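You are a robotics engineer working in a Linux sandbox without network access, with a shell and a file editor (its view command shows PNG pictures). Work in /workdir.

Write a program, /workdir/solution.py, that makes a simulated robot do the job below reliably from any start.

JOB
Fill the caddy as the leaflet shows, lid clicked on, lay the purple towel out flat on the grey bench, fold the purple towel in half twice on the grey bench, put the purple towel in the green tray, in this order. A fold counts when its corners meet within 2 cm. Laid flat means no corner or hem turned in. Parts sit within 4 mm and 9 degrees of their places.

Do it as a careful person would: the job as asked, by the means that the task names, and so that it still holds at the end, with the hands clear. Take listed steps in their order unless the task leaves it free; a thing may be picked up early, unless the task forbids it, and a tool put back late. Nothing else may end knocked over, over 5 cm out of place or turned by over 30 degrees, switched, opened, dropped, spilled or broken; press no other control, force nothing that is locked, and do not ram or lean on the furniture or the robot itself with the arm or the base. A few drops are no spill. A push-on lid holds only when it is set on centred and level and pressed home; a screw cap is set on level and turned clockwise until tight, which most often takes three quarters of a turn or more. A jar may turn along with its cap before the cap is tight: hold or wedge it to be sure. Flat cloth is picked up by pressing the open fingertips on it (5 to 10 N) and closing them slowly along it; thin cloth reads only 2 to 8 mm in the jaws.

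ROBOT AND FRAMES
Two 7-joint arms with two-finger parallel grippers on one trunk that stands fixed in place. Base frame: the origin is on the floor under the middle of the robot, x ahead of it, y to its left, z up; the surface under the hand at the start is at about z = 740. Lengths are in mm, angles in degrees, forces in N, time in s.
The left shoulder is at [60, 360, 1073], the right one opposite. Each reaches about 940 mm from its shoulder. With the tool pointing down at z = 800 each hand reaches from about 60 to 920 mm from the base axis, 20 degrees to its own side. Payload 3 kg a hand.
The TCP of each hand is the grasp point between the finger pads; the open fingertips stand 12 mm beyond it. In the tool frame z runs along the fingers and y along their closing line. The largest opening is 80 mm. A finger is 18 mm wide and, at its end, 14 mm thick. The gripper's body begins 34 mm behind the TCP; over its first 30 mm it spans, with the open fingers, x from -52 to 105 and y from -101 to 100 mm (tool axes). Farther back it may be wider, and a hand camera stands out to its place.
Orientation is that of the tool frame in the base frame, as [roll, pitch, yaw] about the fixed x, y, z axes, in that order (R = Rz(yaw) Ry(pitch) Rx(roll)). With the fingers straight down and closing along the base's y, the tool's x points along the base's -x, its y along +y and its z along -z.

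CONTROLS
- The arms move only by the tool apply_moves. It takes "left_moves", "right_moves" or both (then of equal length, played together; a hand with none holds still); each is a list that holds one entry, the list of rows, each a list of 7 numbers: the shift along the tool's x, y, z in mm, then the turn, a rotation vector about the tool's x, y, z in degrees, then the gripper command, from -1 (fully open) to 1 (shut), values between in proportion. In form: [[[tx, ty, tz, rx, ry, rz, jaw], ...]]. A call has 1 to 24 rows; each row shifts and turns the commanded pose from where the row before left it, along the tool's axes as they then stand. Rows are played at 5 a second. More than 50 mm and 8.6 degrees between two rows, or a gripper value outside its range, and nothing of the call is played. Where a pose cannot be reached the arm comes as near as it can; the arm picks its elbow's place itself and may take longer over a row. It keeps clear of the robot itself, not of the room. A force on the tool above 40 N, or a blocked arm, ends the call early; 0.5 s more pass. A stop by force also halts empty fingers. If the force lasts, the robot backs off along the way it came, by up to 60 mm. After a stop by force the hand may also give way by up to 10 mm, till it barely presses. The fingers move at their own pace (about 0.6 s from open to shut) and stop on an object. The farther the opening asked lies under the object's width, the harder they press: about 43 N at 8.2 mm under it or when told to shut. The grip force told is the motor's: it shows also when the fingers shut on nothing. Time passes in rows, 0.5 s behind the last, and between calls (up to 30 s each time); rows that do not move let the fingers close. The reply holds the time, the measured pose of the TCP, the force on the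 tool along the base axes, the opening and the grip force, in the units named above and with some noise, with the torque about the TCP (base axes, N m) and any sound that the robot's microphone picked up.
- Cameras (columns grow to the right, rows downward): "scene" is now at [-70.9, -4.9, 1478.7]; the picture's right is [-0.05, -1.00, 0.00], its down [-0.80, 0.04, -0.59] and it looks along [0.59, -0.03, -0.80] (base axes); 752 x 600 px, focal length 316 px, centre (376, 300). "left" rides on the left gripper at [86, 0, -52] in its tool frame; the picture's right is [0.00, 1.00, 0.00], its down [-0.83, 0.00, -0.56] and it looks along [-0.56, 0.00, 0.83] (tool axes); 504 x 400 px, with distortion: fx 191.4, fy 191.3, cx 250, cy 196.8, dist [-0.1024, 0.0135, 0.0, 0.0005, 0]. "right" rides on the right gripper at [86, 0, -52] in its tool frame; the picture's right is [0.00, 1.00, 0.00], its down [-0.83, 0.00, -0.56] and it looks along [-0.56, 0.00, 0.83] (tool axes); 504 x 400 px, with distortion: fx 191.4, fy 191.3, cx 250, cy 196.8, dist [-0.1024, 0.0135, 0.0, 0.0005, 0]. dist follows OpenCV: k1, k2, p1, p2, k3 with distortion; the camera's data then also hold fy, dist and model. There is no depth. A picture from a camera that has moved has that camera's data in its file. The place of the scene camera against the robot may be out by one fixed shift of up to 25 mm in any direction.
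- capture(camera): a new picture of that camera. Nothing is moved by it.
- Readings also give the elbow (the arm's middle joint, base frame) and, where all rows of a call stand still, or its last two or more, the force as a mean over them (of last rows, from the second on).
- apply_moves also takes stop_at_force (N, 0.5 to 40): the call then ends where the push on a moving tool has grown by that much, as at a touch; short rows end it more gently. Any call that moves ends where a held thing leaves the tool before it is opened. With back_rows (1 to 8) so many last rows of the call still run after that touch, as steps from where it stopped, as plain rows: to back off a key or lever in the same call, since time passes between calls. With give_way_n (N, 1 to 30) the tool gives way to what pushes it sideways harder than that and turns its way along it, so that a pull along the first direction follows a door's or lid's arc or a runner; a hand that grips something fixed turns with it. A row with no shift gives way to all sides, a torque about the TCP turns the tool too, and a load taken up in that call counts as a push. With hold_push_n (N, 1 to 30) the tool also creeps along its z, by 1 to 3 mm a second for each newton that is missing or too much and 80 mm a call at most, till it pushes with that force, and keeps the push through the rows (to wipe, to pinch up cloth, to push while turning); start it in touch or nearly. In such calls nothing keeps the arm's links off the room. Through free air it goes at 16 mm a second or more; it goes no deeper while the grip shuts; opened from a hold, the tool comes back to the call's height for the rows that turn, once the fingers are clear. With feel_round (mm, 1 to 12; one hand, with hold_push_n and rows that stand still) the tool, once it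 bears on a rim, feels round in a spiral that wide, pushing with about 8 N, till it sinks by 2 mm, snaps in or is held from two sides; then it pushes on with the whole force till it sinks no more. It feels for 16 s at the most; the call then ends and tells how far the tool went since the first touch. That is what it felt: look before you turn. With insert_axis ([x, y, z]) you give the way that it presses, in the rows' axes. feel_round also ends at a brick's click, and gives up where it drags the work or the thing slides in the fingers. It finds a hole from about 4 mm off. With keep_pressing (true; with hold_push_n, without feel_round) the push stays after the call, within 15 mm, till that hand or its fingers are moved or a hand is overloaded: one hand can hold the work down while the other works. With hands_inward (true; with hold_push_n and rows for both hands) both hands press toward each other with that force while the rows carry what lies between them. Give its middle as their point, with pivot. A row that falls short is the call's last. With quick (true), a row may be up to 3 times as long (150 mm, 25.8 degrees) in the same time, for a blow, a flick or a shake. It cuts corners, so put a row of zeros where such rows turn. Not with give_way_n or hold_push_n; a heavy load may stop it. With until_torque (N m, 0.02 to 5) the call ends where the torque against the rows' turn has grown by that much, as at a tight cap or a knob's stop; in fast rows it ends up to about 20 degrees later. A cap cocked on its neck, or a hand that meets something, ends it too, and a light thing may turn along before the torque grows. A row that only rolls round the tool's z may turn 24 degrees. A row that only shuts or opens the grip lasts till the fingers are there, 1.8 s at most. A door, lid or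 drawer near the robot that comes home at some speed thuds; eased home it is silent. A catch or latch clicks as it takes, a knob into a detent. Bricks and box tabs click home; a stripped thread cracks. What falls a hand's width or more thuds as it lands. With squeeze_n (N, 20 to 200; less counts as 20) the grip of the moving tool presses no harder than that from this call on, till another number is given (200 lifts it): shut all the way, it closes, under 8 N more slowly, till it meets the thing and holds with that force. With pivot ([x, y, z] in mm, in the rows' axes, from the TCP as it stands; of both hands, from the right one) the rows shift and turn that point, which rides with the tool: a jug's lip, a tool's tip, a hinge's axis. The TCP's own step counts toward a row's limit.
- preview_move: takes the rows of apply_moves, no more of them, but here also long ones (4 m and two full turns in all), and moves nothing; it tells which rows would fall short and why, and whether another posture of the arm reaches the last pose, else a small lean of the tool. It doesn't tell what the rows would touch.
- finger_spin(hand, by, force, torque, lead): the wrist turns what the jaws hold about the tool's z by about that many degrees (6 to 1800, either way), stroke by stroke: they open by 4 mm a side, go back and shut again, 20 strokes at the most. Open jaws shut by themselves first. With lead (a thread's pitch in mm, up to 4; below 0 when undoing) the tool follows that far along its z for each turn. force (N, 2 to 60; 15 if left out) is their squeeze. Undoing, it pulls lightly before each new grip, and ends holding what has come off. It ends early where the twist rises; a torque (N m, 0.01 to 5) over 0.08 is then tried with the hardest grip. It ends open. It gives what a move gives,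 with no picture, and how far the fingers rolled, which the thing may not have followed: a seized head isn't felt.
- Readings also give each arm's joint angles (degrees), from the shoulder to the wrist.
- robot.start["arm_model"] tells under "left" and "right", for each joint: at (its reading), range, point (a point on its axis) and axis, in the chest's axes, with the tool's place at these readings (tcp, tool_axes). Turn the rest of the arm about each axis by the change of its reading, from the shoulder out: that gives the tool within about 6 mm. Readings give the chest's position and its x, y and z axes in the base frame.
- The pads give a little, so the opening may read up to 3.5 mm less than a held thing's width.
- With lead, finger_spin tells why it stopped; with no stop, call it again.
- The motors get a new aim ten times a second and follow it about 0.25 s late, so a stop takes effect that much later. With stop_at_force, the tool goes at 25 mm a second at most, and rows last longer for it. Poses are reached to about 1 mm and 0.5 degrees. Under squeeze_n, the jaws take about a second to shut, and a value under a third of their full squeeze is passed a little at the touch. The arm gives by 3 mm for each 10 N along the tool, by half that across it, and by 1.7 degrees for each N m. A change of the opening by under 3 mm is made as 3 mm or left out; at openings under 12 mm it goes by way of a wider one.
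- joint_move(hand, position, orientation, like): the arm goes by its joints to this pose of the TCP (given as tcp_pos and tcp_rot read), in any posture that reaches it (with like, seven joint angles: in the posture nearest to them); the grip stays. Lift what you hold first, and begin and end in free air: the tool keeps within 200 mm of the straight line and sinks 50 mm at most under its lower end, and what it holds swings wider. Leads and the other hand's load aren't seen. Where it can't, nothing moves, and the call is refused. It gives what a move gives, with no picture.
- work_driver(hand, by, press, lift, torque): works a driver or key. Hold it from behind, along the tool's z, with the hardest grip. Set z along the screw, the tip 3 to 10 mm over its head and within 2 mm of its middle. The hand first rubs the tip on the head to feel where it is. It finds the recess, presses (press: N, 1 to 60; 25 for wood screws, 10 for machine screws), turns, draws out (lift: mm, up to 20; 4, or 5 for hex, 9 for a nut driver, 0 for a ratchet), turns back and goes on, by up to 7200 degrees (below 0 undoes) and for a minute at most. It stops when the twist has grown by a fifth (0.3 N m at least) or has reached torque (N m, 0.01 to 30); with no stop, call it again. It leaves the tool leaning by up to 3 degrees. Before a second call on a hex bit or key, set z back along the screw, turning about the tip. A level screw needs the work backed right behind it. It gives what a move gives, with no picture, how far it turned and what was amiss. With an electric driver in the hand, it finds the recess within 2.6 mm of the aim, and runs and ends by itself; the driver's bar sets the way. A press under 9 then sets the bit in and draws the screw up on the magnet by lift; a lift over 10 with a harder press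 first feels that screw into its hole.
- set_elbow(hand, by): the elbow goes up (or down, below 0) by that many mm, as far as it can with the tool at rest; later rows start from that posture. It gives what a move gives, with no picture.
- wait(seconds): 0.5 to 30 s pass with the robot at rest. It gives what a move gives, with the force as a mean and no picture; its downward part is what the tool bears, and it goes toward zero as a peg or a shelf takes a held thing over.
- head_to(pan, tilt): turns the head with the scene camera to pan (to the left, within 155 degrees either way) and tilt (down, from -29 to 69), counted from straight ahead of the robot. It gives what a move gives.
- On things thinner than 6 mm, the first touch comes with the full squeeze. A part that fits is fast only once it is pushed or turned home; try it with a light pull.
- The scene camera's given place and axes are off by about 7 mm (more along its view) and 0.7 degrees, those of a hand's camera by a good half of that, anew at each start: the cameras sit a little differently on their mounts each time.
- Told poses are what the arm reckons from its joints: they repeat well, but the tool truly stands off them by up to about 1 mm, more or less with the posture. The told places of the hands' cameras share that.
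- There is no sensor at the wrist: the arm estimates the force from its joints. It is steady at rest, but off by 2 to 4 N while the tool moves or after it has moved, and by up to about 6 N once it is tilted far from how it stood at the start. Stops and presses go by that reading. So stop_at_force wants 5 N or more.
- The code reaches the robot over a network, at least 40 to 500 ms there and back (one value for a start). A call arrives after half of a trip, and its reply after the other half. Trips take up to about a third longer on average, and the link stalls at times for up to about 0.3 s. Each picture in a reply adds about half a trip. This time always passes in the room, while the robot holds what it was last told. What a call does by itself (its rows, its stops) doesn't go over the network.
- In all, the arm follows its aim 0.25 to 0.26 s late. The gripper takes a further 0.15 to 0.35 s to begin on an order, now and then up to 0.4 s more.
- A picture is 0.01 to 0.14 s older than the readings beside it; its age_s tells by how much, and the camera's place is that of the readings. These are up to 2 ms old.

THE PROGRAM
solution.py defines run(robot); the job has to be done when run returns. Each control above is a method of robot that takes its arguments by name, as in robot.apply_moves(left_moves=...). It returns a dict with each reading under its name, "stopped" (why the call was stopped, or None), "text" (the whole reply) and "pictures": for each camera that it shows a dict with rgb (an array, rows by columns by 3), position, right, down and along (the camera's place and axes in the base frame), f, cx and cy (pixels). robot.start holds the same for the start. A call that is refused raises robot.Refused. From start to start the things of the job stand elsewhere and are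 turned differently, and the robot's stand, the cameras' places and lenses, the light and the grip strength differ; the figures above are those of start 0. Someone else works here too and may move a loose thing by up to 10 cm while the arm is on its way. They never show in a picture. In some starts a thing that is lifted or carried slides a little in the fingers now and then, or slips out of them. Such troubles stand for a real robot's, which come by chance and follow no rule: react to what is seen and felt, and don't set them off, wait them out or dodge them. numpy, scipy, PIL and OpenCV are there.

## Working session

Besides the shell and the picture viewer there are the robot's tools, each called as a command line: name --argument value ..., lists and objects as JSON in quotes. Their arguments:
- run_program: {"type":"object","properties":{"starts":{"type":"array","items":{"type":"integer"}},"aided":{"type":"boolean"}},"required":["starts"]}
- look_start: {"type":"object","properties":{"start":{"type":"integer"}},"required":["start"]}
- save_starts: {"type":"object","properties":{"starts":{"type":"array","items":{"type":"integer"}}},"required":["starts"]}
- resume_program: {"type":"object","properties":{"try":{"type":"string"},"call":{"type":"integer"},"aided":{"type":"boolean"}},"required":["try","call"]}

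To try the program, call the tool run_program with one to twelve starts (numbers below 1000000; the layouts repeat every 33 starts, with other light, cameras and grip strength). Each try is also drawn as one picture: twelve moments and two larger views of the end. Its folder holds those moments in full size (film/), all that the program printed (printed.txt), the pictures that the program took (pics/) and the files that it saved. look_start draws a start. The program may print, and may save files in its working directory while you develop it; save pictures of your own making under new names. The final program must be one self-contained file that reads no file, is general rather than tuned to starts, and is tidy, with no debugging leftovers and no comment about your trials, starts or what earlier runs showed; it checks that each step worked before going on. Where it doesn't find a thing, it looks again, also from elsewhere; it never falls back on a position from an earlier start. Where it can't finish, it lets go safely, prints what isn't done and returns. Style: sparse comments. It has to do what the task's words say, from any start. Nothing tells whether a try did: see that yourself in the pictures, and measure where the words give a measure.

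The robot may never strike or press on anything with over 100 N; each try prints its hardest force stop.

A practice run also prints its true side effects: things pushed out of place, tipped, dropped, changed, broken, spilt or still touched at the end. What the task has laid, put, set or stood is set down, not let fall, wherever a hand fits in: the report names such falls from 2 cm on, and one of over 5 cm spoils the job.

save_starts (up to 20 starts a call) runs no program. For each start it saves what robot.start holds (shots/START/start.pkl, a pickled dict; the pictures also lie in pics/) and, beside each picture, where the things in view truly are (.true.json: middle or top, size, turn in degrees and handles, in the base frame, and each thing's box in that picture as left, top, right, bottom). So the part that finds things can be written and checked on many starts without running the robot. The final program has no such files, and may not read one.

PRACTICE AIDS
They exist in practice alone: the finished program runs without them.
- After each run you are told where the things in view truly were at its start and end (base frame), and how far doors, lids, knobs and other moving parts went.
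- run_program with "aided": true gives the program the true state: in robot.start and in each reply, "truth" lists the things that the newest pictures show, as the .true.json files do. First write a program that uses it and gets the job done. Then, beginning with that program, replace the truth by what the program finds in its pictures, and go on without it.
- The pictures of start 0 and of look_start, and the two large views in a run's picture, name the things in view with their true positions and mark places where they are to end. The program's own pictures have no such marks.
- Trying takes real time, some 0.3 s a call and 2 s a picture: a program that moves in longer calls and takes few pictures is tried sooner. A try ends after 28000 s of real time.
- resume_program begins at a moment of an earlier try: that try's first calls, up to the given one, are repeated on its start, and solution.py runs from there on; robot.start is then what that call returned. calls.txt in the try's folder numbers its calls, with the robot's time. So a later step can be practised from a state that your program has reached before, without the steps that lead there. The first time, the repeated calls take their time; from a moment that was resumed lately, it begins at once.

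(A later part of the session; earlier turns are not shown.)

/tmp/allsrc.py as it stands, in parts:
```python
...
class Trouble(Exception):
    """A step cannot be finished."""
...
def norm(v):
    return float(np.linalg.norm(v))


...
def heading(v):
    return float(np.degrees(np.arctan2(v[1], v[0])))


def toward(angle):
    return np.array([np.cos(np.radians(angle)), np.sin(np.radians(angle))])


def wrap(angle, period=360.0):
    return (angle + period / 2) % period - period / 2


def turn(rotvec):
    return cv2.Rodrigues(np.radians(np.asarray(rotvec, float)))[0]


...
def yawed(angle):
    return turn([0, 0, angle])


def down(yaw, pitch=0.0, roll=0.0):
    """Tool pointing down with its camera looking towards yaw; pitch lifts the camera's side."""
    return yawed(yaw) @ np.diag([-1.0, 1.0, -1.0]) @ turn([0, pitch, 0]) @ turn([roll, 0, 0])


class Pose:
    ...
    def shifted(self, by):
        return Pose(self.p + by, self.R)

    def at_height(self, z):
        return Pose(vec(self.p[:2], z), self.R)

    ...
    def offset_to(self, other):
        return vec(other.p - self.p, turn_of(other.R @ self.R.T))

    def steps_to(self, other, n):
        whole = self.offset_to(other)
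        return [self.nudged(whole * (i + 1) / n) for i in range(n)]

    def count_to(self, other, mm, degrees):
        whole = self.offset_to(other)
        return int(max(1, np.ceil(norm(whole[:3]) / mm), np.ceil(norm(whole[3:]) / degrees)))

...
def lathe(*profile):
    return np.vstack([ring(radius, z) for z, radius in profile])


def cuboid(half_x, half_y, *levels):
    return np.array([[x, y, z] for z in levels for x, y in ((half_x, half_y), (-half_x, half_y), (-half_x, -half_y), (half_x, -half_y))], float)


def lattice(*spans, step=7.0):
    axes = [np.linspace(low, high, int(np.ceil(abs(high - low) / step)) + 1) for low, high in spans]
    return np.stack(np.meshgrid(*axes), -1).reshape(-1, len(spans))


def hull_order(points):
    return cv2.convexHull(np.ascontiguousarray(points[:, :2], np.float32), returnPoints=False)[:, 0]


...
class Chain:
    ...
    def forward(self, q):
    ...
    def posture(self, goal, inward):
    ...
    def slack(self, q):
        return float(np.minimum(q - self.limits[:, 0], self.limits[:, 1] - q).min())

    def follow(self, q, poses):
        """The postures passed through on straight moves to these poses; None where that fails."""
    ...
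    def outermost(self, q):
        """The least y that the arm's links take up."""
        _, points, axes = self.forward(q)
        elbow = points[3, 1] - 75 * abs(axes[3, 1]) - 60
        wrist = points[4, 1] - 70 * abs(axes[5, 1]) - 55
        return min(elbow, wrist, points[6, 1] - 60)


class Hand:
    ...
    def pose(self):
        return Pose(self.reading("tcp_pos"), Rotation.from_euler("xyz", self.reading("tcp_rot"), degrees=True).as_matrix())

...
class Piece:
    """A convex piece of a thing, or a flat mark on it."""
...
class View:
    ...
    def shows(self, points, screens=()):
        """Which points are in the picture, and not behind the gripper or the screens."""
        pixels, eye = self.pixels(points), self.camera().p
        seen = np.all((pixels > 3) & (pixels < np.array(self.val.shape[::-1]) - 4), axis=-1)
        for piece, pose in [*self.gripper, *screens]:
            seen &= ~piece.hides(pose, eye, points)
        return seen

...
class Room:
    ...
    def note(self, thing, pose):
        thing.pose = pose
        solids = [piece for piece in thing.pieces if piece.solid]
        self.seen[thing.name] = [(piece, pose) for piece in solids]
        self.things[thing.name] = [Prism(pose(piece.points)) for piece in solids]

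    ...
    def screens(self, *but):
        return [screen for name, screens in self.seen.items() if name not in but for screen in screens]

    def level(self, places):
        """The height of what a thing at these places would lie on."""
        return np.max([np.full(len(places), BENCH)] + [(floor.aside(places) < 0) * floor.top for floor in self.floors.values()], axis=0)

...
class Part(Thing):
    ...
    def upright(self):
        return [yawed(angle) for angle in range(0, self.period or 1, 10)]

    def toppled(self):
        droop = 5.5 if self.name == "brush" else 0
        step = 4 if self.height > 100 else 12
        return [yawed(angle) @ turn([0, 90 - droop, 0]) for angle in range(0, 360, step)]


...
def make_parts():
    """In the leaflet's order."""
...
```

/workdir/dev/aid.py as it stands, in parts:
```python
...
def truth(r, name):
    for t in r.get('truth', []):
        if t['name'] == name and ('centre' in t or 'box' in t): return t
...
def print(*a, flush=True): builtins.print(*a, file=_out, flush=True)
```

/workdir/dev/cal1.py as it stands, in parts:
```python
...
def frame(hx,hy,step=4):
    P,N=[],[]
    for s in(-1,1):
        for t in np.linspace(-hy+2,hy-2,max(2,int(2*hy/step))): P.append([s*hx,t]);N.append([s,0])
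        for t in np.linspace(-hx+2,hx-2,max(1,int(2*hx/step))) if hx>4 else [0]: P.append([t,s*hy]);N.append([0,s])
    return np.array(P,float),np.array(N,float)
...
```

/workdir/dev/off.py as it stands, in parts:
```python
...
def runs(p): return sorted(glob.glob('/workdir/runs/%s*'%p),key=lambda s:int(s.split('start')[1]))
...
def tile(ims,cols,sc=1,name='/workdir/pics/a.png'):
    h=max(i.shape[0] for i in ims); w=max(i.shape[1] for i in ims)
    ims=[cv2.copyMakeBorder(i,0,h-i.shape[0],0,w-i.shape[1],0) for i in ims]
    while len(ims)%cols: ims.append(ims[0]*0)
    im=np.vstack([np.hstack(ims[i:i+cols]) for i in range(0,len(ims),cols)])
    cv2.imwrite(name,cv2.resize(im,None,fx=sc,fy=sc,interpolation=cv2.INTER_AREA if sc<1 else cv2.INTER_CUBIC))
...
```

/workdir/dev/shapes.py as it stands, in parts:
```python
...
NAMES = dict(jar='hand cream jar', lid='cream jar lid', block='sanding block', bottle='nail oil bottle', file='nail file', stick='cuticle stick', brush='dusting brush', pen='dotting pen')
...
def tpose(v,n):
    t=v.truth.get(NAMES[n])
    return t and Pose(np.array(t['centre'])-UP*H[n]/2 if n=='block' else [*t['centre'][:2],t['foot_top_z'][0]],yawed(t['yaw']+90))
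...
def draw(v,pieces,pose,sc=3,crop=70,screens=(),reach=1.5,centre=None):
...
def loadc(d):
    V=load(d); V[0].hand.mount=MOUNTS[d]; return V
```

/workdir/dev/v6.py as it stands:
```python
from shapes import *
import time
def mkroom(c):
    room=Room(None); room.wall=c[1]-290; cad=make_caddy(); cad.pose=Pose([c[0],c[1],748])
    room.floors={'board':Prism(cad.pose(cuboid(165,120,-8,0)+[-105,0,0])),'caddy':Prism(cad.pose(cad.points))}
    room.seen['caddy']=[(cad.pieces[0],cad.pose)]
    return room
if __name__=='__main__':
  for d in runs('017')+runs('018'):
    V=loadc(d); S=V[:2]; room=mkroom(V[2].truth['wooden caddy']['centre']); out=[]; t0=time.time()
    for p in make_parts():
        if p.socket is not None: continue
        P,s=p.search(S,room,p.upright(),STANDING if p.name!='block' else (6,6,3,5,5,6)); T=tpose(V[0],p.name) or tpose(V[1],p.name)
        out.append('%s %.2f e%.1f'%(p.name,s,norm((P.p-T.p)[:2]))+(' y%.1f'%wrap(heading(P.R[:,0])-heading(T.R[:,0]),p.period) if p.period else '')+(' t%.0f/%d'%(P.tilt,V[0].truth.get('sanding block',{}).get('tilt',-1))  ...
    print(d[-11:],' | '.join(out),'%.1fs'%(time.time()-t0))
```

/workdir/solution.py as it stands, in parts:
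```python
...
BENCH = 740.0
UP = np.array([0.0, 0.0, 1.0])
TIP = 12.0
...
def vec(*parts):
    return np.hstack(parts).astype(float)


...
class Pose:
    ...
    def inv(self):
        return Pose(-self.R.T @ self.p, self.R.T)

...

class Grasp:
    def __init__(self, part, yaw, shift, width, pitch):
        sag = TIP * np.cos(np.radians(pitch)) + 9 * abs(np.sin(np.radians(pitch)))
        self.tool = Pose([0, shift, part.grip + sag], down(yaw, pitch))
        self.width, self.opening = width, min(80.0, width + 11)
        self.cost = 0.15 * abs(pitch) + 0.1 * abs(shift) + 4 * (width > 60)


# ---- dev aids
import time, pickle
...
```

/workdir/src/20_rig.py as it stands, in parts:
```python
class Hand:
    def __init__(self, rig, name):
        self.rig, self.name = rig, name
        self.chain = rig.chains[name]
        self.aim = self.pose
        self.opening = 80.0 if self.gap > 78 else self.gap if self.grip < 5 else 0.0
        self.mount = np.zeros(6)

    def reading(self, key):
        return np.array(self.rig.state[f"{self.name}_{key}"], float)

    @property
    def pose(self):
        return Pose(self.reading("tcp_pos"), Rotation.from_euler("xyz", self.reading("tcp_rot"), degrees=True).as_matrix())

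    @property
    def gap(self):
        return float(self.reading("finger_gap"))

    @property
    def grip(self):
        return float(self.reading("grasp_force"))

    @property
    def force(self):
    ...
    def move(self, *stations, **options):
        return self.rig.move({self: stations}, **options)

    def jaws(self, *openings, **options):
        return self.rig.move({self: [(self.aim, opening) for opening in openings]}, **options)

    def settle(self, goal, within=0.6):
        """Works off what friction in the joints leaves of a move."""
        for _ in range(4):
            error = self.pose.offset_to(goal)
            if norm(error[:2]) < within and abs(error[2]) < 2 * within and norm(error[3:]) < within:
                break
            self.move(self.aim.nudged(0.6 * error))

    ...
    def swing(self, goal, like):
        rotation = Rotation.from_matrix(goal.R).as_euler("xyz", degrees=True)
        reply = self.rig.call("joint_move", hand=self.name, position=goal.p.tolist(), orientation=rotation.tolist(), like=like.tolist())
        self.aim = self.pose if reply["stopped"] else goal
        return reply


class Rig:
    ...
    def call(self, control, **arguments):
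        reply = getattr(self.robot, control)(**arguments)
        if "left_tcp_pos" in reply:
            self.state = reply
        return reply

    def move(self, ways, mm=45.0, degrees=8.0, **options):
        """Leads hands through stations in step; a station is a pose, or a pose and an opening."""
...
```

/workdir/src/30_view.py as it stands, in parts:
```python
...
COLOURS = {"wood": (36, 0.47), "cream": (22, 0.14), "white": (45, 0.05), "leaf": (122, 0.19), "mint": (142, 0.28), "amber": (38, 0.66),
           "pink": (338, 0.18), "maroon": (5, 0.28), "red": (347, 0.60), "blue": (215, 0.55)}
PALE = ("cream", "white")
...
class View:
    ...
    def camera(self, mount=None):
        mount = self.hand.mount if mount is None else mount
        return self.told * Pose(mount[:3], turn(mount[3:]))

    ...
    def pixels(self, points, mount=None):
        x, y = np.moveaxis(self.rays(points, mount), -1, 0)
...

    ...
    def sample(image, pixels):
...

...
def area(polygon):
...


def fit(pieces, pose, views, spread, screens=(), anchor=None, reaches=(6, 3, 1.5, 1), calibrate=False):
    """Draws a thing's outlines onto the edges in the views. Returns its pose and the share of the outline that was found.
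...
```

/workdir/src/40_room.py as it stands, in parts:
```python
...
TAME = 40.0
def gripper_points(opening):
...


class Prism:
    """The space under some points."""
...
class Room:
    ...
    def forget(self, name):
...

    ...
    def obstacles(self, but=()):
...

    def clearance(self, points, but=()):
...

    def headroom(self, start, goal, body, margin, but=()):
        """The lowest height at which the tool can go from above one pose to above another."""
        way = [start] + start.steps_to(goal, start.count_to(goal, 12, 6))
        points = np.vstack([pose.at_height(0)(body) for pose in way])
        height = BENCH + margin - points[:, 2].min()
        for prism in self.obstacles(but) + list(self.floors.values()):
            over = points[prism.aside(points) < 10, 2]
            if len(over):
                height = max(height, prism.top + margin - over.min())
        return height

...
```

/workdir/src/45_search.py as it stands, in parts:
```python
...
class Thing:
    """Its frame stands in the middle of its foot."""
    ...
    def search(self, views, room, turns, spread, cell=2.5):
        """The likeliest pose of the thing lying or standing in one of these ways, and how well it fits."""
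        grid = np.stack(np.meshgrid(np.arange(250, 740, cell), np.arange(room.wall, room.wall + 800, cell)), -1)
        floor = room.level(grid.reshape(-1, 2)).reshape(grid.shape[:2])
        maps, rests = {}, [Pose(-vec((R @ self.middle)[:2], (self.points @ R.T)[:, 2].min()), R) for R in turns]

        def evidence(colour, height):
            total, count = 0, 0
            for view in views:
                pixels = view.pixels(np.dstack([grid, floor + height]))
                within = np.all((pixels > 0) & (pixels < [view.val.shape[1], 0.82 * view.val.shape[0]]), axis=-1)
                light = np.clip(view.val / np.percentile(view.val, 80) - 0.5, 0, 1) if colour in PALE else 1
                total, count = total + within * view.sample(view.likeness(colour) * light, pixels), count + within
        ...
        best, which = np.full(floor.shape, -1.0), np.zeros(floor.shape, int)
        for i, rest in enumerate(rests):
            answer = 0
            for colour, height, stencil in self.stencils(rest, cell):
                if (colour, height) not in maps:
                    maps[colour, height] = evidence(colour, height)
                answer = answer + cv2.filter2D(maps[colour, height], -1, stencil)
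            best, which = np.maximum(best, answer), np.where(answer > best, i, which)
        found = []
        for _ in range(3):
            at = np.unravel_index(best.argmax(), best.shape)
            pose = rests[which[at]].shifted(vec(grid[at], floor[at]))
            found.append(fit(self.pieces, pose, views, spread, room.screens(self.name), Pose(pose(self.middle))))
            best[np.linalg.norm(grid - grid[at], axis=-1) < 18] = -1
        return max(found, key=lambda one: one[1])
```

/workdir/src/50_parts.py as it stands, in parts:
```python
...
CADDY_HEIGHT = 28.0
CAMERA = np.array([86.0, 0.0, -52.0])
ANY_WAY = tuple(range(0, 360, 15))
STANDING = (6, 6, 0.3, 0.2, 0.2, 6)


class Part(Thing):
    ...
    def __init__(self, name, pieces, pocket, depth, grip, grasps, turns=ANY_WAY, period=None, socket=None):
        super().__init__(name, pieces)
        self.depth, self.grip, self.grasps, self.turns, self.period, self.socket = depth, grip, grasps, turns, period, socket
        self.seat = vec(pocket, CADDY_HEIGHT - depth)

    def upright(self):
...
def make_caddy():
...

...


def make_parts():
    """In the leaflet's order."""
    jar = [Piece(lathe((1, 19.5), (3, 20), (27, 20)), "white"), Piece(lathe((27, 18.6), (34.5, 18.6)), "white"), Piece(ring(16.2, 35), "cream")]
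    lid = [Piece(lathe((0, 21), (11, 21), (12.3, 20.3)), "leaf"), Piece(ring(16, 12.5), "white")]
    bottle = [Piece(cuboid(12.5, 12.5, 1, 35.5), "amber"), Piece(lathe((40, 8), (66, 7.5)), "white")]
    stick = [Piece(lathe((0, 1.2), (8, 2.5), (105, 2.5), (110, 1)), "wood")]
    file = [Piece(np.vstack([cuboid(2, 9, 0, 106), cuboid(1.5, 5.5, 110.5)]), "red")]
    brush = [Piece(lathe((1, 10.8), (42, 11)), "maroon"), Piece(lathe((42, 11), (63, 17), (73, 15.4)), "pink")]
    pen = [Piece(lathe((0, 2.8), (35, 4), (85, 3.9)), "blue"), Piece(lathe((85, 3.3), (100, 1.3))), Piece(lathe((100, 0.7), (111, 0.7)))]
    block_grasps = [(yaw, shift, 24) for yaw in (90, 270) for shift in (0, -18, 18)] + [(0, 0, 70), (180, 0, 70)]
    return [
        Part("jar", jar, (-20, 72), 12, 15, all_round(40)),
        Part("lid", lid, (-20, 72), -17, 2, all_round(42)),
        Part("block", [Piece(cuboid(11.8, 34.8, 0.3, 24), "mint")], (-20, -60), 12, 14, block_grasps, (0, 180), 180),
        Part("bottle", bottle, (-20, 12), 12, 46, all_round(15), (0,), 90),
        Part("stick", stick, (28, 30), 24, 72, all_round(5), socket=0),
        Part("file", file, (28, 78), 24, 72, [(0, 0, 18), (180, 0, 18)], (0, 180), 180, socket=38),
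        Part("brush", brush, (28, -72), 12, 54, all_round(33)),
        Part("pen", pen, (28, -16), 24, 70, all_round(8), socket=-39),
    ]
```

```bash
cd /workdir; python - <<'E'
s=open('src/45_search.py').read()
s=s.replace("np.arange(room.wall, room.wall + 800, cell)","np.arange(-650, 200, cell)")
s=s.replace("        floor = room.level(grid.reshape(-1, 2)).reshape(grid.shape[:2])\n","        floor = room.level(grid.reshape(-1, 2)).reshape(grid.shape[:2])\n")
s=s.replace('''        found = []
        for _ in range(3):''','''        for _, pose in room.screens(self.name, "caddy", "jar" if self.name == "lid" else ""):
            best[np.linalg.norm(grid - pose.p[:2], axis=-1) < 12] = -1
        found = []
        for _ in range(3):''')
open('src/45_search.py','w').write(s)
E
cat > dev/v7.py <<'E'
from v6 import *
FREE=(6,6,5,6,6,6)
for d in runs('017')+runs('018'):
    V=loadc(d); S=V[:2]; c=np.array(V[2].truth['wooden caddy']['centre']); room=mkroom(c); out=[]
    hold=Thing('holder',[Piece(cuboid(15,54,0,22),'white')])
    P,s=hold.search(S,room,[yawed(a) for a in range(0,180,10)],STANDING); out.append('holder %.2f %s %.1f'%(s,(P.p-c)[:2],wrap(heading(P.R[:,0]),180)))
    room.note(hold,P)
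    for p in make_parts():
        if p.socket is not None:
            Q,s=p.search(S,room,p.toppled(),FREE); out.append('%s lying %.2f'%(p.name,s)); continue
        T=tpose(V[0],p.name) or tpose(V[1],p.name); room.seen['x']=[(q,T.shifted(UP*3)) for q in p.pieces if q.solid]
        Q,s=p.search(S,room,p.upright(),STANDING); del room.seen['x']; Q2,s2=p.search(S,room,p.toppled(),FREE)
        out.append('%s false %.2f(%d) lying %.2f'%(p.name,s,norm(Q.p-T.p),s2))
    print(d[-11:],' | '.join(out))
E
cd dev; time python v7.py
```

```text
/017_start0 holder 0.33 [136.6 489.7] -17.4 | jar false 0.33(6) lying 0.38 | lid false 0.16(13) lying 0.25 | block false 0.48(5) lying 0.76 | bottle false 0.30(10) lying 0.34 | stick lying 0.26 | file lying 0.16 | brush false 0.74(1) lying 0.31 | pen lying 0.30
/017_start4 holder 0.40 [192.2  15.3] -83.7 | jar false 0.40(3) lying 0.61 | lid false 0.70(1) lying 0.26 | block false 0.67(11) lying 0.84 | bottle false 0.44(13) lying 0.29 | stick lying 0.27 | file lying 0.14 | brush false 0.74(1) lying 0.35 | pen lying 0.34
017_start12 holder 0.53 [128.8 372.9] 15.1 | jar false 0.25(7) lying 0.21 | lid false 0.61(1) lying 0.25 | block false 0.54(12) lying 0.79 | bottle false 0.24(15) lying 0.27 | stick lying 0.27 | file lying 0.14 | brush false 0.69(1) lying 0.27 | pen lying 0.34
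017_start29 holder 0.27 [-107.1  121.1] 52.1 | jar false 0.33(7) lying 0.49 | lid false 0.31(107) lying 0.29 | block false 0.63(8) lying 0.79 | bottle false 0.39(12) lying 0.30 | stick lying 0.27 | file lying 0.13 | brush false 0.52(1) lying 0.25 | pen lying 0.34
/018_start1 holder 0.66 [136.8 147.7] -14.6 | jar false 0.47(4) lying 0.37 | lid false 0.24(510) lying 0.23 | block false 0.62(15) lying 0.83 | bottle false 0.27(50) lying 0.37 | stick lying 0.27 | file lying 0.14 | brush false 0.71(1) lying 0.31 | pen lying 0.33
/018_start3 holder 0.62 [125.2 352.9] -23.9 | jar false 0.70(1) lying 0.47 | lid false 0.26(592) lying 0.21 | block false 0.49(12) lying 0.79 | bottle false 0.39(12) lying 0.55 | stick lying 0.24 | file lying 0.15 | brush false 0.70(1) lying 0.32 | pen lying 0.31
/018_start6 holder 0.40 [136.5 186.6] -22.4 | jar false 0.30(7) lying 0.23 | lid false 0.62(0) lying 0.23 | block false 0.58(6) lying 0.84 | bottle false 0.27(55) lying 0.23 | stick lying 0.26 | file lying 0.13 | brush false 0.55(1) lying 0.21 | pen lying 0.35
/018_start9 holder 0.35 [-133.5   65.5] -55.6 | jar false 0.17(465) lying 0.64 | lid false 0.32(88) lying 0.28 | block false 0.50(14) lying 0.84 | bottle false 0.28(135) lying 0.27 | stick lying 0.27 | file lying 0.14 | brush false 0.76(1) lying 0.25 | pen lying 0.32
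018_start17 holder 0.51 [129.5 382. ] -7.5 | jar false 0.26(8) lying 0.34 | lid false 0.46(0) lying 0.15 | block false 0.61(8) lying 0.80 | bottle false 0.16(87) lying 0.18 | stick lying 0.23 | file lying 0.12 | brush false 0.55(1) lying 0.19 | pen lying 0.22
018_start20 holder 0.71 [180.  71.] -18.5 | jar false 0.33(2) lying 0.25 | lid false 0.62(1) lying 0.34 | block false 0.48(9) lying 0.70 | bottle false 0.27(38) lying 0.27 | stick lying 0.25 | file lying 0.14 | brush false 0.38(3) lying 0.22 | pen lying 0.30
018_start27 holder 0.81 [152.6  97.8] -2.6 | jar false 0.67(2) lying 0.50 | lid false 0.81(0) lying 0.22 | block false 0.54(12) lying 0.82 | bottle false 0.45(10) lying 0.40 | stick lying 0.28 | file lying 0.18 | brush false 0.70(1) lying 0.24 | pen lying 0.35
018_start32 holder 0.57 [183.1 105.1] 0.4 | jar false 0.56(2) lying 0.47 | lid false 0.22(538) lying 0.25 | block false 0.57(12) lying 0.83 | bottle false 0.28(5) lying 0.36 | stick lying 0.26 | file lying 0.18 | brush false 0.79(1) lying 0.37 | pen lying 0.39
real	1m38.360s
user	1m52.522s
sys	0m1.661s
```

```bash
cd /workdir/dev; cat > v8.py <<'E'
from v6 import *
FREE=(6,6,5,6,6,6); ims=[]
for d,n in (('017_start12','bottle'),('018_start6','stick'),('018_start20','pen')):
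    V=loadc(runs(d)[0]); c=np.array(V[-1].truth['wooden caddy']['centre']); room=mkroom(c); p=[p for p in make_parts() if p.name==n][0]
    L=[v for v in V if NAMES[n] in v.truth and v.truth[NAMES[n]]['tilt']>45 and v.shows(np.array([v.truth[NAMES[n]]['centre']]))[0]]
    for v in L[-4:]:
        t=v.truth[NAMES[n]]; Q,s=p.search([v],room,p.toppled(),FREE); U,su=p.search([v],room,p.upright(),STANDING)
        print(n,v.tag,'%.2f'%s,Q(p.middle)-t['centre'],t['tilt'],Q.R[:,2],'upright %.2f'%su)
        ims.append(draw(v,p.pieces,Q,2,100,centre=np.array(t['centre'])))
tile(ims,4,.8)
E
python v8.py
```

```text
bottle pen over 0.85 [-0.2 -0.2  3.4] 90 [ 0.6 -0.8 -0. ] upright 0.17
bottle pen down 0.77 [ 0.1 -0.3  3.3] 90 [ 0.6 -0.8 -0. ] upright 0.15
bottle pen left 0.92 [-0.1 -0.3  3.8] 90 [ 0.6 -0.8 -0.1] upright 0.19
bottle end 0.89 [-1.  -1.1  3.6] 90 [ 0.6 -0.8 -0.1] upright 0.42
stick pen over 0.49 [186.6 198.3 -37.3] 90 [-0.2 -1.  -0. ] upright 0.17
stick pen down 0.49 [-31.8 -79.4   4.5] 90 [ 0. -1.  0.] upright 0.18
stick pen left 0.68 [179.  190.8 -36.2] 90 [-0.2 -1.  -0. ] upright 0.15
stick end 0.41 [-34.2 -83.6   0.7] 90 [ 0. -1.  0.] upright 0.19
pen pen left 0.87 [ -4.7 -24.8  -0.4] 90 [-0.2 -1.  -0. ] upright 0.56
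pen end 0.69 [ -4.6 -25.1  -0.5] 90 [-0.1 -1.  -0. ] upright 0.17
```

View /workdir/pics/a.png

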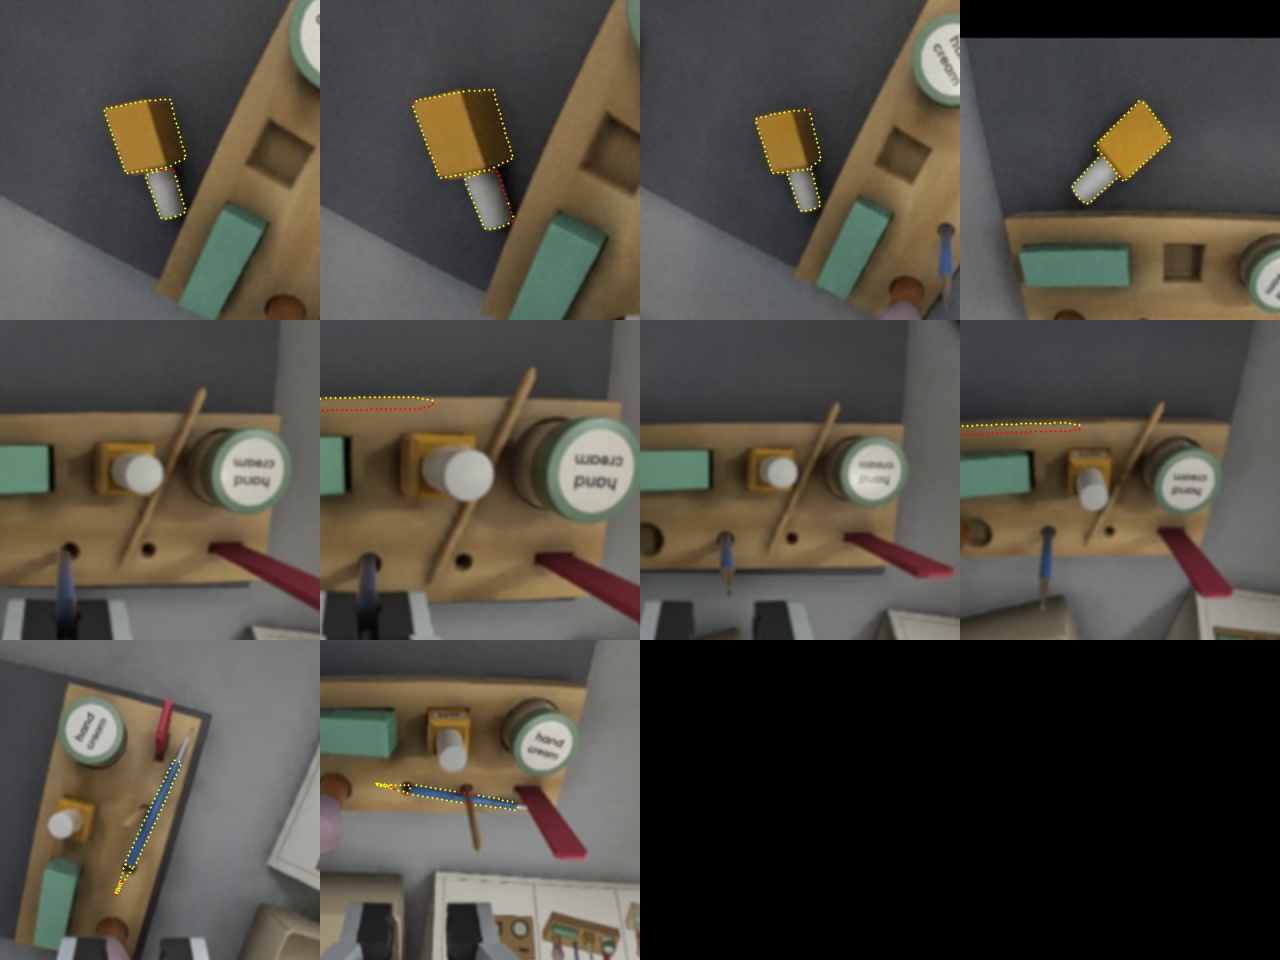

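```bash
cd /workdir; python - <<'E'
s=open('src/40_room.py').read()
a=s.index("    def headroom(")
s=s[:a]+'''    def headroom(self, poses, body, margin, but=()):
        """The lowest height at which the tool can pass over these poses; infinite if it would meet the wall."""
        way = poses[:1] + [step for a, b in zip(poses, poses[1:]) for step in a.steps_to(b, a.count_to(b, 12, 6))]
        points = np.vstack([pose.at_height(0)(body) for pose in way])
        if points[:, 1].min() < min(self.wall + 5, poses[0](body)[:, 1].min() - 1 if poses[1:] else np.inf):
            return np.inf
        height = BENCH + margin - points[:, 2].min()
        for prism in self.obstacles(but) + list(self.floors.values()):
            over = points[prism.aside(points) < 10, 2]
            if len(over):
                height = max(height, prism.top + margin - over.min())
        return height

    def fits(self, hand, postures, twist):
        chain = hand.chain
        return postures is not None and all(chain.slack(q) > 1.5 and max(abs(q[2]), abs(q[4]) - 15) < twist
                                            and (chain.side > 0 or chain.outermost(q) > self.wall + 8) for q in postures)

    def posture_for(self, hand, poses, twist=TAME):
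        for inward in (0, 60, 120, 220):
            q = hand.chain.posture(poses[0], inward)
            if q is not None and self.fits(hand, hand.chain.follow(q, poses[1:]), twist):
                return q
        return None

    def travel(self, hand, goal, then=(), margin=25.0, but=(), mm=45.0):
        """Goes up, over and down to a pose, in a posture from which the poses in then can be reached."""
        chain, start = hand.chain, hand.aim
        body = np.vstack([gripper_points(hand.opening), hand.load])
        for bends in ([], [Pose(start.p, goal.R)], [Pose(goal.p, start.R)]):
            height = self.headroom([start, *bends, goal], body, margin, but)
            if height < np.inf:
                way = [pose.at_height(max(height, pose.p[2])) for pose in (start, *bends, goal)] + [goal]
                if self.fits(hand, chain.follow(hand.joints, way + list(then)), TAME):
                    return hand.move(*way, mm=mm)
        for twist, lift in itertools.product((TAME, 180), (0, 45, 100, 160)):
            height = max(self.headroom([pose], body, margin, but) for pose in (start, goal)) + lift
            if height == np.inf:
                break
            risen, over = (pose.at_height(max(height, pose.p[2])) for pose in (start, goal))
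            rise, q = chain.follow(hand.joints, [risen]), self.posture_for(hand, [over, goal, *then], twist)
            if rise is None or q is None:
                continue
            sweep = np.linspace(rise[-1], q, 30)
            if all(self.clearance(chain.forward(p)[0](body), but) > 0.7 * margin for p in sweep) and self.fits(hand, sweep, 180):
                replies = [hand.move(risen, mm=mm), hand.swing(over, q)]
                if replies[1]:
                    replies.append(hand.move(goal, mm=mm))
                    return next((reply for reply in replies if reply["stopped"]), replies[-1])
                start = hand.aim
        raise Trouble(f"the {hand.name} hand cannot reach {goal.p.round()}")

    def look_from(self, hand, poses):
        """Takes a picture from the first of these poses that can be reached, or from higher up."""
        body = np.vstack([gripper_points(hand.opening), hand.load])
        for pose in poses:
            height = self.headroom([pose], body, 15)
            if height < np.inf:
                try:
                    self.travel(hand, pose.at_height(max(height, pose.p[2])), margin=15)
                except Trouble:
                    continue
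                return hand.look()
        raise Trouble(f"the {hand.name} hand cannot get to a place to look from")


def eye_at(point, R):
    """The tool's pose that brings its camera to this point."""
    return Pose(point - R @ [86, 0, -52], R)
'''
open('src/40_room.py','w').write(s)
s=open('src/20_rig.py').read()
s=s.replace("        self.mount = np.zeros(6)\n","        self.mount = np.zeros(6)\n        self.load = np.empty((0, 3))\n")
s=s.replace('''        reply = self.rig.call("joint_move", hand=self.name, position=goal.p.tolist(), orientation=rotation.tolist(), like=like.tolist())
''','''        try:
            reply = self.rig.call("joint_move", hand=self.name, position=goal.p.tolist(), orientation=rotation.tolist(), like=like.tolist())
        except self.rig.robot.Refused:
            return None
''')
open('src/20_rig.py','w').write(s)
s=open('src/50_parts.py').read()
s=s.replace("CAMERA = np.array([86.0, 0.0, -52.0])\n","").replace("STANDING = (6, 6, 0.3, 0.2, 0.2, 6)\n","STANDING, LOOSE, IN_SOCKET = (6, 6, 0.3, 0.2, 0.2, 6), (6, 6, 5, 6, 6, 6), (1.5, 1.5, 0.3, 3, 3, 2)\n")
s=s.replace("self.seat = vec(pocket, CADDY_HEIGHT - depth)","self.seat = vec(pocket, CADDY_HEIGHT - depth)\n        self.pin = socket is not None")
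s=s.replace("Piece(lathe((85, 3.3), (100, 1.3))), Piece(lathe((100, 0.7), (111, 0.7)))]",'Piece(lathe((85, 3.3), (100, 1.3)), "steel"), Piece(lathe((100, 0.7), (111, 0.7)), "steel")]')
s+='''

class Grasp:
    def __init__(self, part, yaw, shift, width, pitch):
        sag = TIP * abs(np.cos(np.radians(pitch))) + 9 * abs(np.sin(np.radians(pitch)))
        self.tool = Pose([0, shift, part.grip + sag], down(yaw, pitch))
        self.width, self.opening = width, min(80.0, width + (14 if part.pin else 11))
        self.cost = 0.15 * abs(pitch) + 0.1 * abs(shift) + 4 * (width > 60)
'''
open('src/50_parts.py','w').write(s)
s=open('src/30_view.py').read()
s=s.replace('"blue": (215, 0.55)}','"blue": (215, 0.55), "steel": (40, 0.05)}')
open('src/30_view.py','w').write(s)
E
cat > src/60_filling.py <<'E'


FOUND = 0.4
PROBES = [(0, 0), (1.4, 0), (-1.4, 0), (0, 1.4), (0, -1.4), (2.8, 0), (-2.8, 0), (1.8, 1.8), (-1.8, 1.8), (1.8, -1.8), (-1.8, -1.8)]


class Filling:
    """Puts the parts into the caddy with the right hand."""

    def __init__(self, rig, room):
        self.hand, self.room = rig.right, room
        self.caddy, self.holder = make_caddy(), Thing("holder", [Piece(cuboid(15, 54, 0, 22), "white")])
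        self.parts = {part.name: part for part in make_parts()}
        self.inside, self.views = {}, []
        self.label_known = self.clicked = False

    def look(self, point, turns=()):
        """A picture from this point, by one of the given turns of the tool or else by one that is easy to reach."""
        bearing = heading(point[:2] - self.hand.chain.shoulder[:2])
        turns = [*turns, *(down(bearing + yaw, pitch) for yaw in (0, 45, -45, 90) for pitch in (20, 35, 5))]
        self.views.append(self.room.look_from(self.hand, [eye_at(point, R) for R in turns]))
        return self.views[-1]

    # -------- the work place

    def survey(self):
        room = self.room
        room.things["unseen"] = [Prism(cuboid(300, 800, 870) + [550, 0, 0])]
        room.floors["board"] = Prism(cuboid(300, 300, BENCH + 8) + [500, -350, 0])
        self.find_caddy([vec(380, y, 1060) for y in (-310, -200, -400, -50)])
        board = self.caddy.pose * Pose([-105, 0, 0])
        room.wall = board.p[1] - 290
        room.floors["board"] = Prism(board(cuboid(165, 120, 0)))
        behind = Pose(vec(self.caddy.pose.p[:2], 0))
        room.things["behind"] = [Prism(behind(cuboid(150, 600, 810) + [235, 300, 0]))]
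        room.things["behind"] += [Prism(behind(cuboid(100, 400, top) + [x + 100, 380, 0])) for x, top in ((110, 880), (135, 950), (160, 1010))]
        self.look(board([-100, 20, 270]), [down(0, 15)])
        self.place_parts(board, self.views[-2:])
        room.forget("unseen")
        self.calibrate()
        self.place_parts(self.caddy.pose * Pose([-105, 0, 0]), self.views[-6:-4])

    def find_caddy(self, stations):
        for station in stations:
            view = self.look(station, [down(0, 10)])
            self.room.floors.pop("caddy", None)
            pose, score = self.caddy.search([view], self.room, [yawed(angle) for angle in range(-90, 90, 6)], (9, 9, 0.3, 0.2, 0.2, 6))
            if score > 0.5:
                return self.set_caddy(pose)
        raise Trouble("the caddy is not to be seen")

    def set_caddy(self, pose):
        self.caddy.pose = pose
        self.room.floors["caddy"] = Prism(pose(self.caddy.points))
        self.room.seen["caddy"] = [(self.caddy.pieces[0], pose)]
        for name, local in self.inside.items():
            self.room.note(self.parts[name], pose * local)

    def flat_caddy(self):
        return Pose(vec(self.caddy.pose.p[:2], self.room.floors["board"].top), yawed(heading(self.caddy.pose.R[:, 0])))

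    def track_caddy(self, view, screens=()):
        screens = [*self.room.screens("caddy"), *screens]
        pose, score = fit(self.caddy.pieces, self.flat_caddy(), [view], (3, 3, 0.5, 0.2, 0.2, 2), screens, reaches=(5, 2.5, 1.2, 1))
        if score > 0.6:
            self.set_caddy(pose)
        return score > 0.6

    def calibrate(self):
        """Works out how the camera sits on the hand from four views of the caddy."""
        for _ in range(2):
            stations = [Pose([x, y, 142], down(yaw, pitch)) for x, y, yaw, pitch in ((0, -20, -70, 0), (32, 0, 0, 0), (0, 20, 80, 0), (0, 0, 0, 20))]
            views = [self.room.look_from(self.hand, [self.flat_caddy() * pose, self.flat_caddy() * stations[3]]) for pose in stations]
            self.views += views
            for pieces, reaches in ((self.caddy.pieces[:1], (9, 6, 4)), (self.caddy.pieces, (2.5, 1.5, 1))):
                self.caddy.pose, score = fit(pieces, self.flat_caddy(), views, (9, 9, 0.2, 0.1, 0.1, 3), self.room.screens("caddy"), None, reaches, True)
            if score > 0.8:
                return self.set_caddy(self.caddy.pose)
            self.hand.mount = np.zeros(6)
            self.find_caddy([self.caddy.pose([-150, y, 300]) for y in (0, 100)])
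        raise Trouble("the caddy cannot be measured")

    def place_parts(self, board, views):
        """A first idea of where the holder and all the parts stand."""
        room, pins = self.room, [part for part in self.parts.values() if part.pin]
        room.note(self.holder, board * Pose([-136, -60, 0]))
        for _ in range(2):
            for part in pins:
                room.note(part, self.holder.pose * Pose([0, part.socket, 2]))
            room.note(self.holder, fit(self.holder.pieces, self.holder.pose, views, (2, 2, 0.1, 0.1, 0.1, 0.5), room.screens("holder"), reaches=(3, 1.5))[0])
        for name in ("block", "brush", "bottle", "lid", "jar"):
            part = self.parts[name]
            pose, score = part.search(views, room, part.upright(), STANDING)
            if score > 0.3:
                room.note(part, pose)

    # -------- finding a part

    def measure(self, part, views):
        """The pose that suits these views, near where the part is thought to be, and how well it does."""
        screens, pose = self.room.screens(part.name), part.pose
        if part.pin and pose.tilt < 30:
            return fit(part.pieces, pose, views, IN_SOCKET, screens, Pose(pose([0, 0, 22])), (9, 5, 2.5, 1.2, 1))
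        anchor = Pose(pose(part.middle))
        seeds = [pose * Pose([0, 0, 0], yawed(angle)) for angle in ((0, -20, 20) if part.period == 90 and pose.tilt < 30 else (0,))]
        firm = max((fit(part.pieces, seed, views, STANDING, screens, anchor) for seed in seeds), key=lambda one: one[1])
        loose = fit(part.pieces, firm[0], views, LOOSE, screens, anchor)
        return loose if loose[1] > firm[1] + 0.08 else firm

    def close_look(self, part):
        pose = part.pose
        if part.pin and pose.tilt < 30:
            side = np.sign(self.caddy.pose.p[0] - 105 - pose.p[0])
            view = self.look(vec(pose.p[:2] + [65 * side, 35], pose.p[2] + 195), [down(0, 36 if side > 0 else 10)])
        else:
            view = self.look(vec(pose(part.middle)[:2], pose(part.points)[:, 2].max() + 105), [down(self.hand.yaw, 12)])
        if self.room.floors["caddy"].aside(pose.p[None])[0] < 0:
            self.track_caddy(view)
        pose, score = self.measure(part, [view])
        if score > FOUND:
            self.room.note(part, pose)
        return score > FOUND

    def find(self, part):
        """Looks closely at a part, and all round for it if it is not where it was."""
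        if part.pose is not None and self.close_look(part):
            return
        self.inside.pop(part.name, None)
        self.room.forget(part.name)
        self.label_known &= part.name != "bottle"
        self.room.things["unseen"] = [Prism(cuboid(300, 800, BENCH + 36 + part.height) + [550, 0, 0])]
        stations = [self.flat_caddy()([x, y, 280]) for x, y in ((-170, -40), (-110, 80), (-10, 0), (-200, 120), (-110, 270), (-130, -110))]
        views = [self.look(stations[0], [down(0, 20)])]
        try:
            for station in stations[1:]:
                views.append(self.look(station, [down(0, 20)]))
                if not self.track_caddy(views[-1]) and station is stations[2]:
                    self.find_caddy(stations[:2])
                ways = [(part.upright(), STANDING, 0.1)] + [(part.toppled(), LOOSE, 0)] * (part.name not in ("block", "lid"))
                found = [(*part.search(views[-2:], self.room, turns, spread), favour) for turns, spread, favour in ways]
                pose, score, _ = max(found, key=lambda one: one[1] + one[2])
                if score > 0.3:
                    self.room.note(part, pose)
                    if self.close_look(part):
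                        return
                    self.room.forget(part.name)
        finally:
            self.room.forget("unseen")
        part.pose = None
        raise Trouble(f"the {part.name} is not to be seen")

    def find_label(self, bottle):
        """Turns the bottle's frame so that the face with the label is the one at -x."""
        patch = np.c_[np.full(25, -12.5), lattice((-6, 6), (11, 23), step=3)]
        faces = [bottle.pose * Pose([0, 0, 0], yawed(angle)) for angle in range(0, 360, 90)]
        screens, paleness = self.room.screens(), [[] for _ in faces]
        views = [view for view in self.views[-40:] if norm(view.camera().p - bottle.pose.p) < 260]
        for corner in (45, 225, 135, 315, None):
            for view in views:
                pose, score = fit(bottle.pieces, bottle.pose, [view], (1, 1, 0.1, 0.1, 0.1, 1), self.room.screens("bottle"), reaches=(2,))
                for face, values in zip(faces, paleness):
                    points = (pose * bottle.pose.inv() * face)(patch)
                    if score > 0.35 and area(view.pixels(points)[hull_order(view.pixels(points))]) > 40 and view.shows(points, screens).all():
                        values.append(np.mean(view.sample(view.sat, view.pixels(points)[None])) < 0.42)
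            votes = [np.mean(values) if values else 0.5 for values in paleness]
            if max(votes) > 0.7 or sorted(votes)[2] < 0.3 < max(votes):
                self.room.note(bottle, faces[int(np.argmax(votes))])
                self.label_known = True
                return
            if corner is not None:
                away = heading(bottle.pose.R[:, 0]) + corner
                views = [self.look(bottle.pose([0, 0, 150]) + vec(100 * toward(away), 0), [down(away + 180, 0)])]
        raise Trouble("the bottle's label is not to be seen")

    def targets(self, part):
        """The poses in which a part is rightly in the caddy, in the caddy's frame."""
        seat = part.seat if part.name != "lid" else self.inside["jar"].p + [0, 0, 29]
        return [Pose(seat, yawed(angle)) for angle in part.turns]

    def in_place(self, part):
        local = self.caddy.pose.inv() * part.pose
        miss = local(part.middle) - self.targets(part)[0](part.middle)
        askew = abs(wrap(heading(local.R[:, 0]), 360 / len(part.turns))) if part.period else 0
        proven = {"lid": self.clicked, "bottle": self.label_known}.get(part.name, True)
        return proven and norm(miss[:2]) < 3.5 and abs(miss[2]) < 2.8 and max(local.tilt, askew) < 7

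    # -------- moving a part

    def strain(self, pose, grasp, but):
        clear = self.room.clearance(pose(gripper_points(grasp.opening)), but)
        facing = wrap(heading(np.cross(pose.R[:, 1], UP)) - 45) + 45
        return np.inf if clear < 3 else 15 - min(clear, 15) + 0.02 * abs(facing)

    def plan(self, part, goals):
        """The easiest grasp with which the part can be picked up and brought to one of the goals, and that goal's number."""
        room, but, picks, plans = self.room, [part.name, "jar" if part.name == "lid" else ""], [], []
        lying = part.pose.tilt > 45
        for pitch, (yaw, shift, width) in itertools.product((45, 60, 75, 90, -45) if lying else (0, 12, 22, 32, 42, -15, -30), part.grasps):
            grasp = Grasp(part, yaw, shift, width, pitch)
            pick = part.pose * grasp.tool
            if lying:
                if abs(pick.R[2, 1]) > 0.12 or pick.R[2, 2] > -0.6:
                    continue
                fingers = pick(gripper_points(grasp.opening))
                pick = pick.shifted(UP * max(0, (room.level(fingers) + 1.2 - fingers[:, 2]).max()))
                grasp.tool = part.pose.inv() * pick
            picks.append((grasp.cost + self.strain(pick, grasp, [part.name]), grasp))
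        for cost, grasp in sorted(picks, key=lambda one: one[0]):
            if cost >= min([np.inf] + [plan[0] for plan in plans]) or len(plans) > 5:
                break
            pick = part.pose * grasp.tool
            if room.posture_for(self.hand, [pick.shifted(70 * UP), pick]) is None:
                continue
            puts = [goal * grasp.tool for goal in goals]
            costs = [self.strain(put, grasp, but) + 0.02 * norm(pick.offset_to(put)[3:]) for put in puts]
            for i in np.argsort(costs)[:4]:
                if costs[i] < np.inf and room.posture_for(self.hand, [puts[i].shifted(60 * UP), puts[i]]) is not None:
                    plans.append((cost + costs[i], grasp, i))
                    break
        return min(plans, key=lambda plan: plan[0])[1:] if plans else (None, None)

    def free_places(self, part):
        board = self.room.floors["board"]
        places = lattice(*zip(board.hull.min(0), board.hull.max(0)), step=12)
        prisms = self.room.obstacles([part.name]) + [self.room.floors["caddy"]]
        space = np.min([prism.aside(places) for prism in prisms] + [-1.6 * board.aside(places)], axis=0)
        return [Pose(vec(places[space.argmax()], board.top), yawed(angle)) for angle in ANY_WAY]

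    def pick_up(self, part, grasp):
        """Returns the part's pose in the tool's frame, or None if it was not caught."""
        hand, room = self.hand, self.room
        pick = part.pose * grasp.tool
        rise = part.pose(part.points)[:, 2].max() + 12 - pick(gripper_points(0))[:, 2].min()
        hand.jaws(grasp.opening)
        room.travel(hand, pick.shifted(rise * UP), [pick], 12, [part.name])
        view = hand.look()
        if self.measure(part, [view])[1] < 0.2:
            return None
        pose, score = self.measure(part, [self.views[-1], view])
        if score < 0.3 or norm(pose(part.middle) - part.pose(part.middle)) > 4:
            return None
        if part.pin or part.pose.tilt > 1:
            room.note(part, pose)
        pick = part.pose * grasp.tool
        hand.settle(pick.shifted(rise * UP))
        if hand.move(pick, stop_at_force=8)["stopped"] and hand.pose.p[2] > pick.p[2] + 3:
            hand.move(pick.shifted(rise * UP))
            return None
        hand.settle(pick)
        held = grasp.tool.inv().shifted(hand.pose.inv()(pick.p) * [1, 0, 1])
        hand.jaws(*[grasp.width - (9 if grasp.width > 60 else 6) if part.name == "block" else 0] * 2)
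        if not self.holding(grasp):
            self.let_go(part, grasp)
            return None
        self.inside.pop(part.name, None)
        room.forget(part.name)
        hand.load = held(part.points)
        hand.move(pick.shifted((45 if part.pin else 22) * UP), mm=16)
        return held

    def holding(self, grasp):
        return abs(self.hand.gap - grasp.width + 2) < (9 if grasp.width in (24, 70) else 3.2) and self.hand.gap > 2 and self.hand.grip > 2

    def in_hand(self, part, held, view):
        """Where the part really is in the fingers, and how well it was seen."""
        tool = view.tool
        spread = (1.5, 0.3, 1.5, 0.3, 1.5, 2 if part.name == "bottle" else 0.3)
        pose, score = fit(part.pieces, tool * held, [view], spread, self.room.screens(), tool, (5, 2.5, 1.2, 1))
        return tool.inv() * pose, score

    def let_go(self, part, grasp):
        hand = self.hand
        hand.load = np.empty((0, 3))
        hand.move((hand.pose.shifted(0.3 * UP), hand.opening), *[(hand.pose.shifted(0.3 * UP), grasp.opening)] * 3)
        hand.move(hand.aim.shifted((part.height - part.grip + 20) * UP), mm=20)

    def set_down(self, part, grasp, held, goal):
        put = goal * held.inv()
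        self.room.travel(self.hand, put.shifted(12 * UP), [put], 12, mm=30)
        self.hand.move(put.shifted(-4 * UP), mm=4, stop_at_force=6)
        self.room.note(part, goal)
        self.let_go(part, grasp)

    def put_in(self, part, grasp, held, target):
        """Carries the part to its pocket and lowers it in, trying round about where it meets the rim."""
        hand, room = self.hand, self.room
        clear = (14 if part.name == "lid" else part.depth + 6) * UP
        if part.pin:
            seen, score = self.in_hand(part, held, hand.look())
            held = seen if score > 0.3 else held
        for _ in range(3):
            put = self.caddy.pose * target * held.inv()
            if self.holding(grasp):
                room.travel(hand, put.shifted(clear), [put], 12, ["jar"] * (part.name == "lid"), 30)
            if not self.holding(grasp):
                break
            view = hand.look()
            if self.track_caddy(view, [(piece, view.tool * held) for piece in part.pieces if piece.solid]):
                break
            self.find_caddy([self.flat_caddy()([-150, y, 300]) for y in (0, 100)])
        if not self.holding(grasp):
            part.pose = None
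            return self.let_go(part, grasp)
        seen, score = self.in_hand(part, held, view)
        if score > 0.3 and part.name != "stick" and (part.pin or norm(seen.p - held.p) > 1.5):
            held = seen
        put = self.caddy.pose * target * held.inv()
        sideways = put.R[:, 1]
        for ahead, aside in PROBES:
            trial = put.shifted(ahead * np.cross(sideways, UP) + aside * sideways)
            hand.move(trial.shifted(clear))
            hand.settle(trial.shifted(clear), 0.4)
            hand.move(trial.shifted(-UP), mm=3, stop_at_force=6)
            if part.name == "lid" or hand.pose.p[2] < put.p[2] + 4:
                break
            hand.move(hand.aim.shifted(4 * UP))
        else:
            hand.move(put.shifted(clear))
            return self.put_back(part, grasp, held)
        if part.name == "lid":
            self.press_lid()
        if part.name == "stick":
            self.lean(hand.pose * held)
        self.inside[part.name] = Pose(vec((self.caddy.pose.inv() * hand.pose * held).p[:2], target.p[2]), target.R)
        room.note(part, self.caddy.pose * self.inside[part.name])
        self.let_go(part, grasp)

    def put_back(self, part, grasp, held):
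        goals = [self.holder.pose * Pose([0, part.socket, 2], yawed(angle)) for angle in part.turns] if part.pin else self.free_places(part)
        self.set_down(part, grasp, held, min(goals, key=lambda goal: self.strain(goal * held.inv(), grasp, [part.name])))

    def press_lid(self):
        hand = self.hand
        way = (hand.aim.R.T @ -UP).tolist()
        self.clicked = "snap" in hand.move(*[hand.aim] * 12, hold_push_n=28, insert_axis=way)["text"]
        if not self.clicked:
            hand.move(hand.pose.shifted(UP))
            self.clicked = "snap" in hand.move(*[hand.aim] * 4, hold_push_n=28, feel_round=4, insert_axis=way)["text"]

    def lean(self, stick):
        """Rests the stick lightly on the rim of its wide hole, so that it cannot fall over to the far side."""
        hand = self.hand
        sideways = hand.pose.R[:, 1]
        rim = Pose(stick([0, 0, 24]))
        hand.move((rim * Pose(1.6 * sideways, turn(1.8 * np.cross(UP, sideways))) * rim.inv() * hand.pose).shifted(0.3 * UP))

    def install(self, part):
        if part.name == "lid" and "jar" not in self.inside:
            raise Trouble("the jar is not in the caddy")
        for attempt in range(7):
            self.find(part)
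            if self.in_place(part):
                self.inside[part.name] = self.caddy.pose.inv() * part.pose
                return
            if attempt == 6:
                break
            upright = part.pose.tilt < 45
            if part.name == "bottle" and upright and not self.label_known:
                self.find_label(part)
            targets = self.targets(part)
            grasp, which = self.plan(part, [self.caddy.pose * target for target in targets]) if upright or part.name != "bottle" else (None, None)
            aside = None
            if grasp is None and not part.pin:
                aside = self.free_places(part)
                grasp, which = self.plan(part, aside)
            if grasp is None:
                raise Trouble(f"there is no room to grasp the {part.name}")
            held = self.pick_up(part, grasp)
            if held is not None and aside:
                self.set_down(part, grasp, held, aside[which])
            elif held is not None:
                self.put_in(part, grasp, held, targets[which])
        raise Trouble(f"the {part.name} does not sit in its place")

    def run(self):
        """Returns what could not be done."""
        self.survey()
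        waiting, troubles = list(self.parts.values()), {}
        for _ in range(2):
            for part in waiting[:]:
                try:
                    self.install(part)
                    waiting.remove(part)
                except Trouble as trouble:
                    troubles[part.name] = str(trouble)
        return [troubles[part.name] for part in waiting]
E
python - <<'E'
s=open('/workdir/src/20_rig.py').read()
s=s.replace('''    @property
    def gap(self):''','''    @property
    def yaw(self):
        return heading(np.cross(self.aim.R[:, 1], UP))

    @property
    def gap(self):''')
open('/workdir/src/20_rig.py','w').write(s)
E
python - <<'E'
import numpy as np
R=np.diag([-1.,1,-1]); print(np.cross(R[:,1],[0,0,1]))
E
```

```text
[1. 0. 0.]
```

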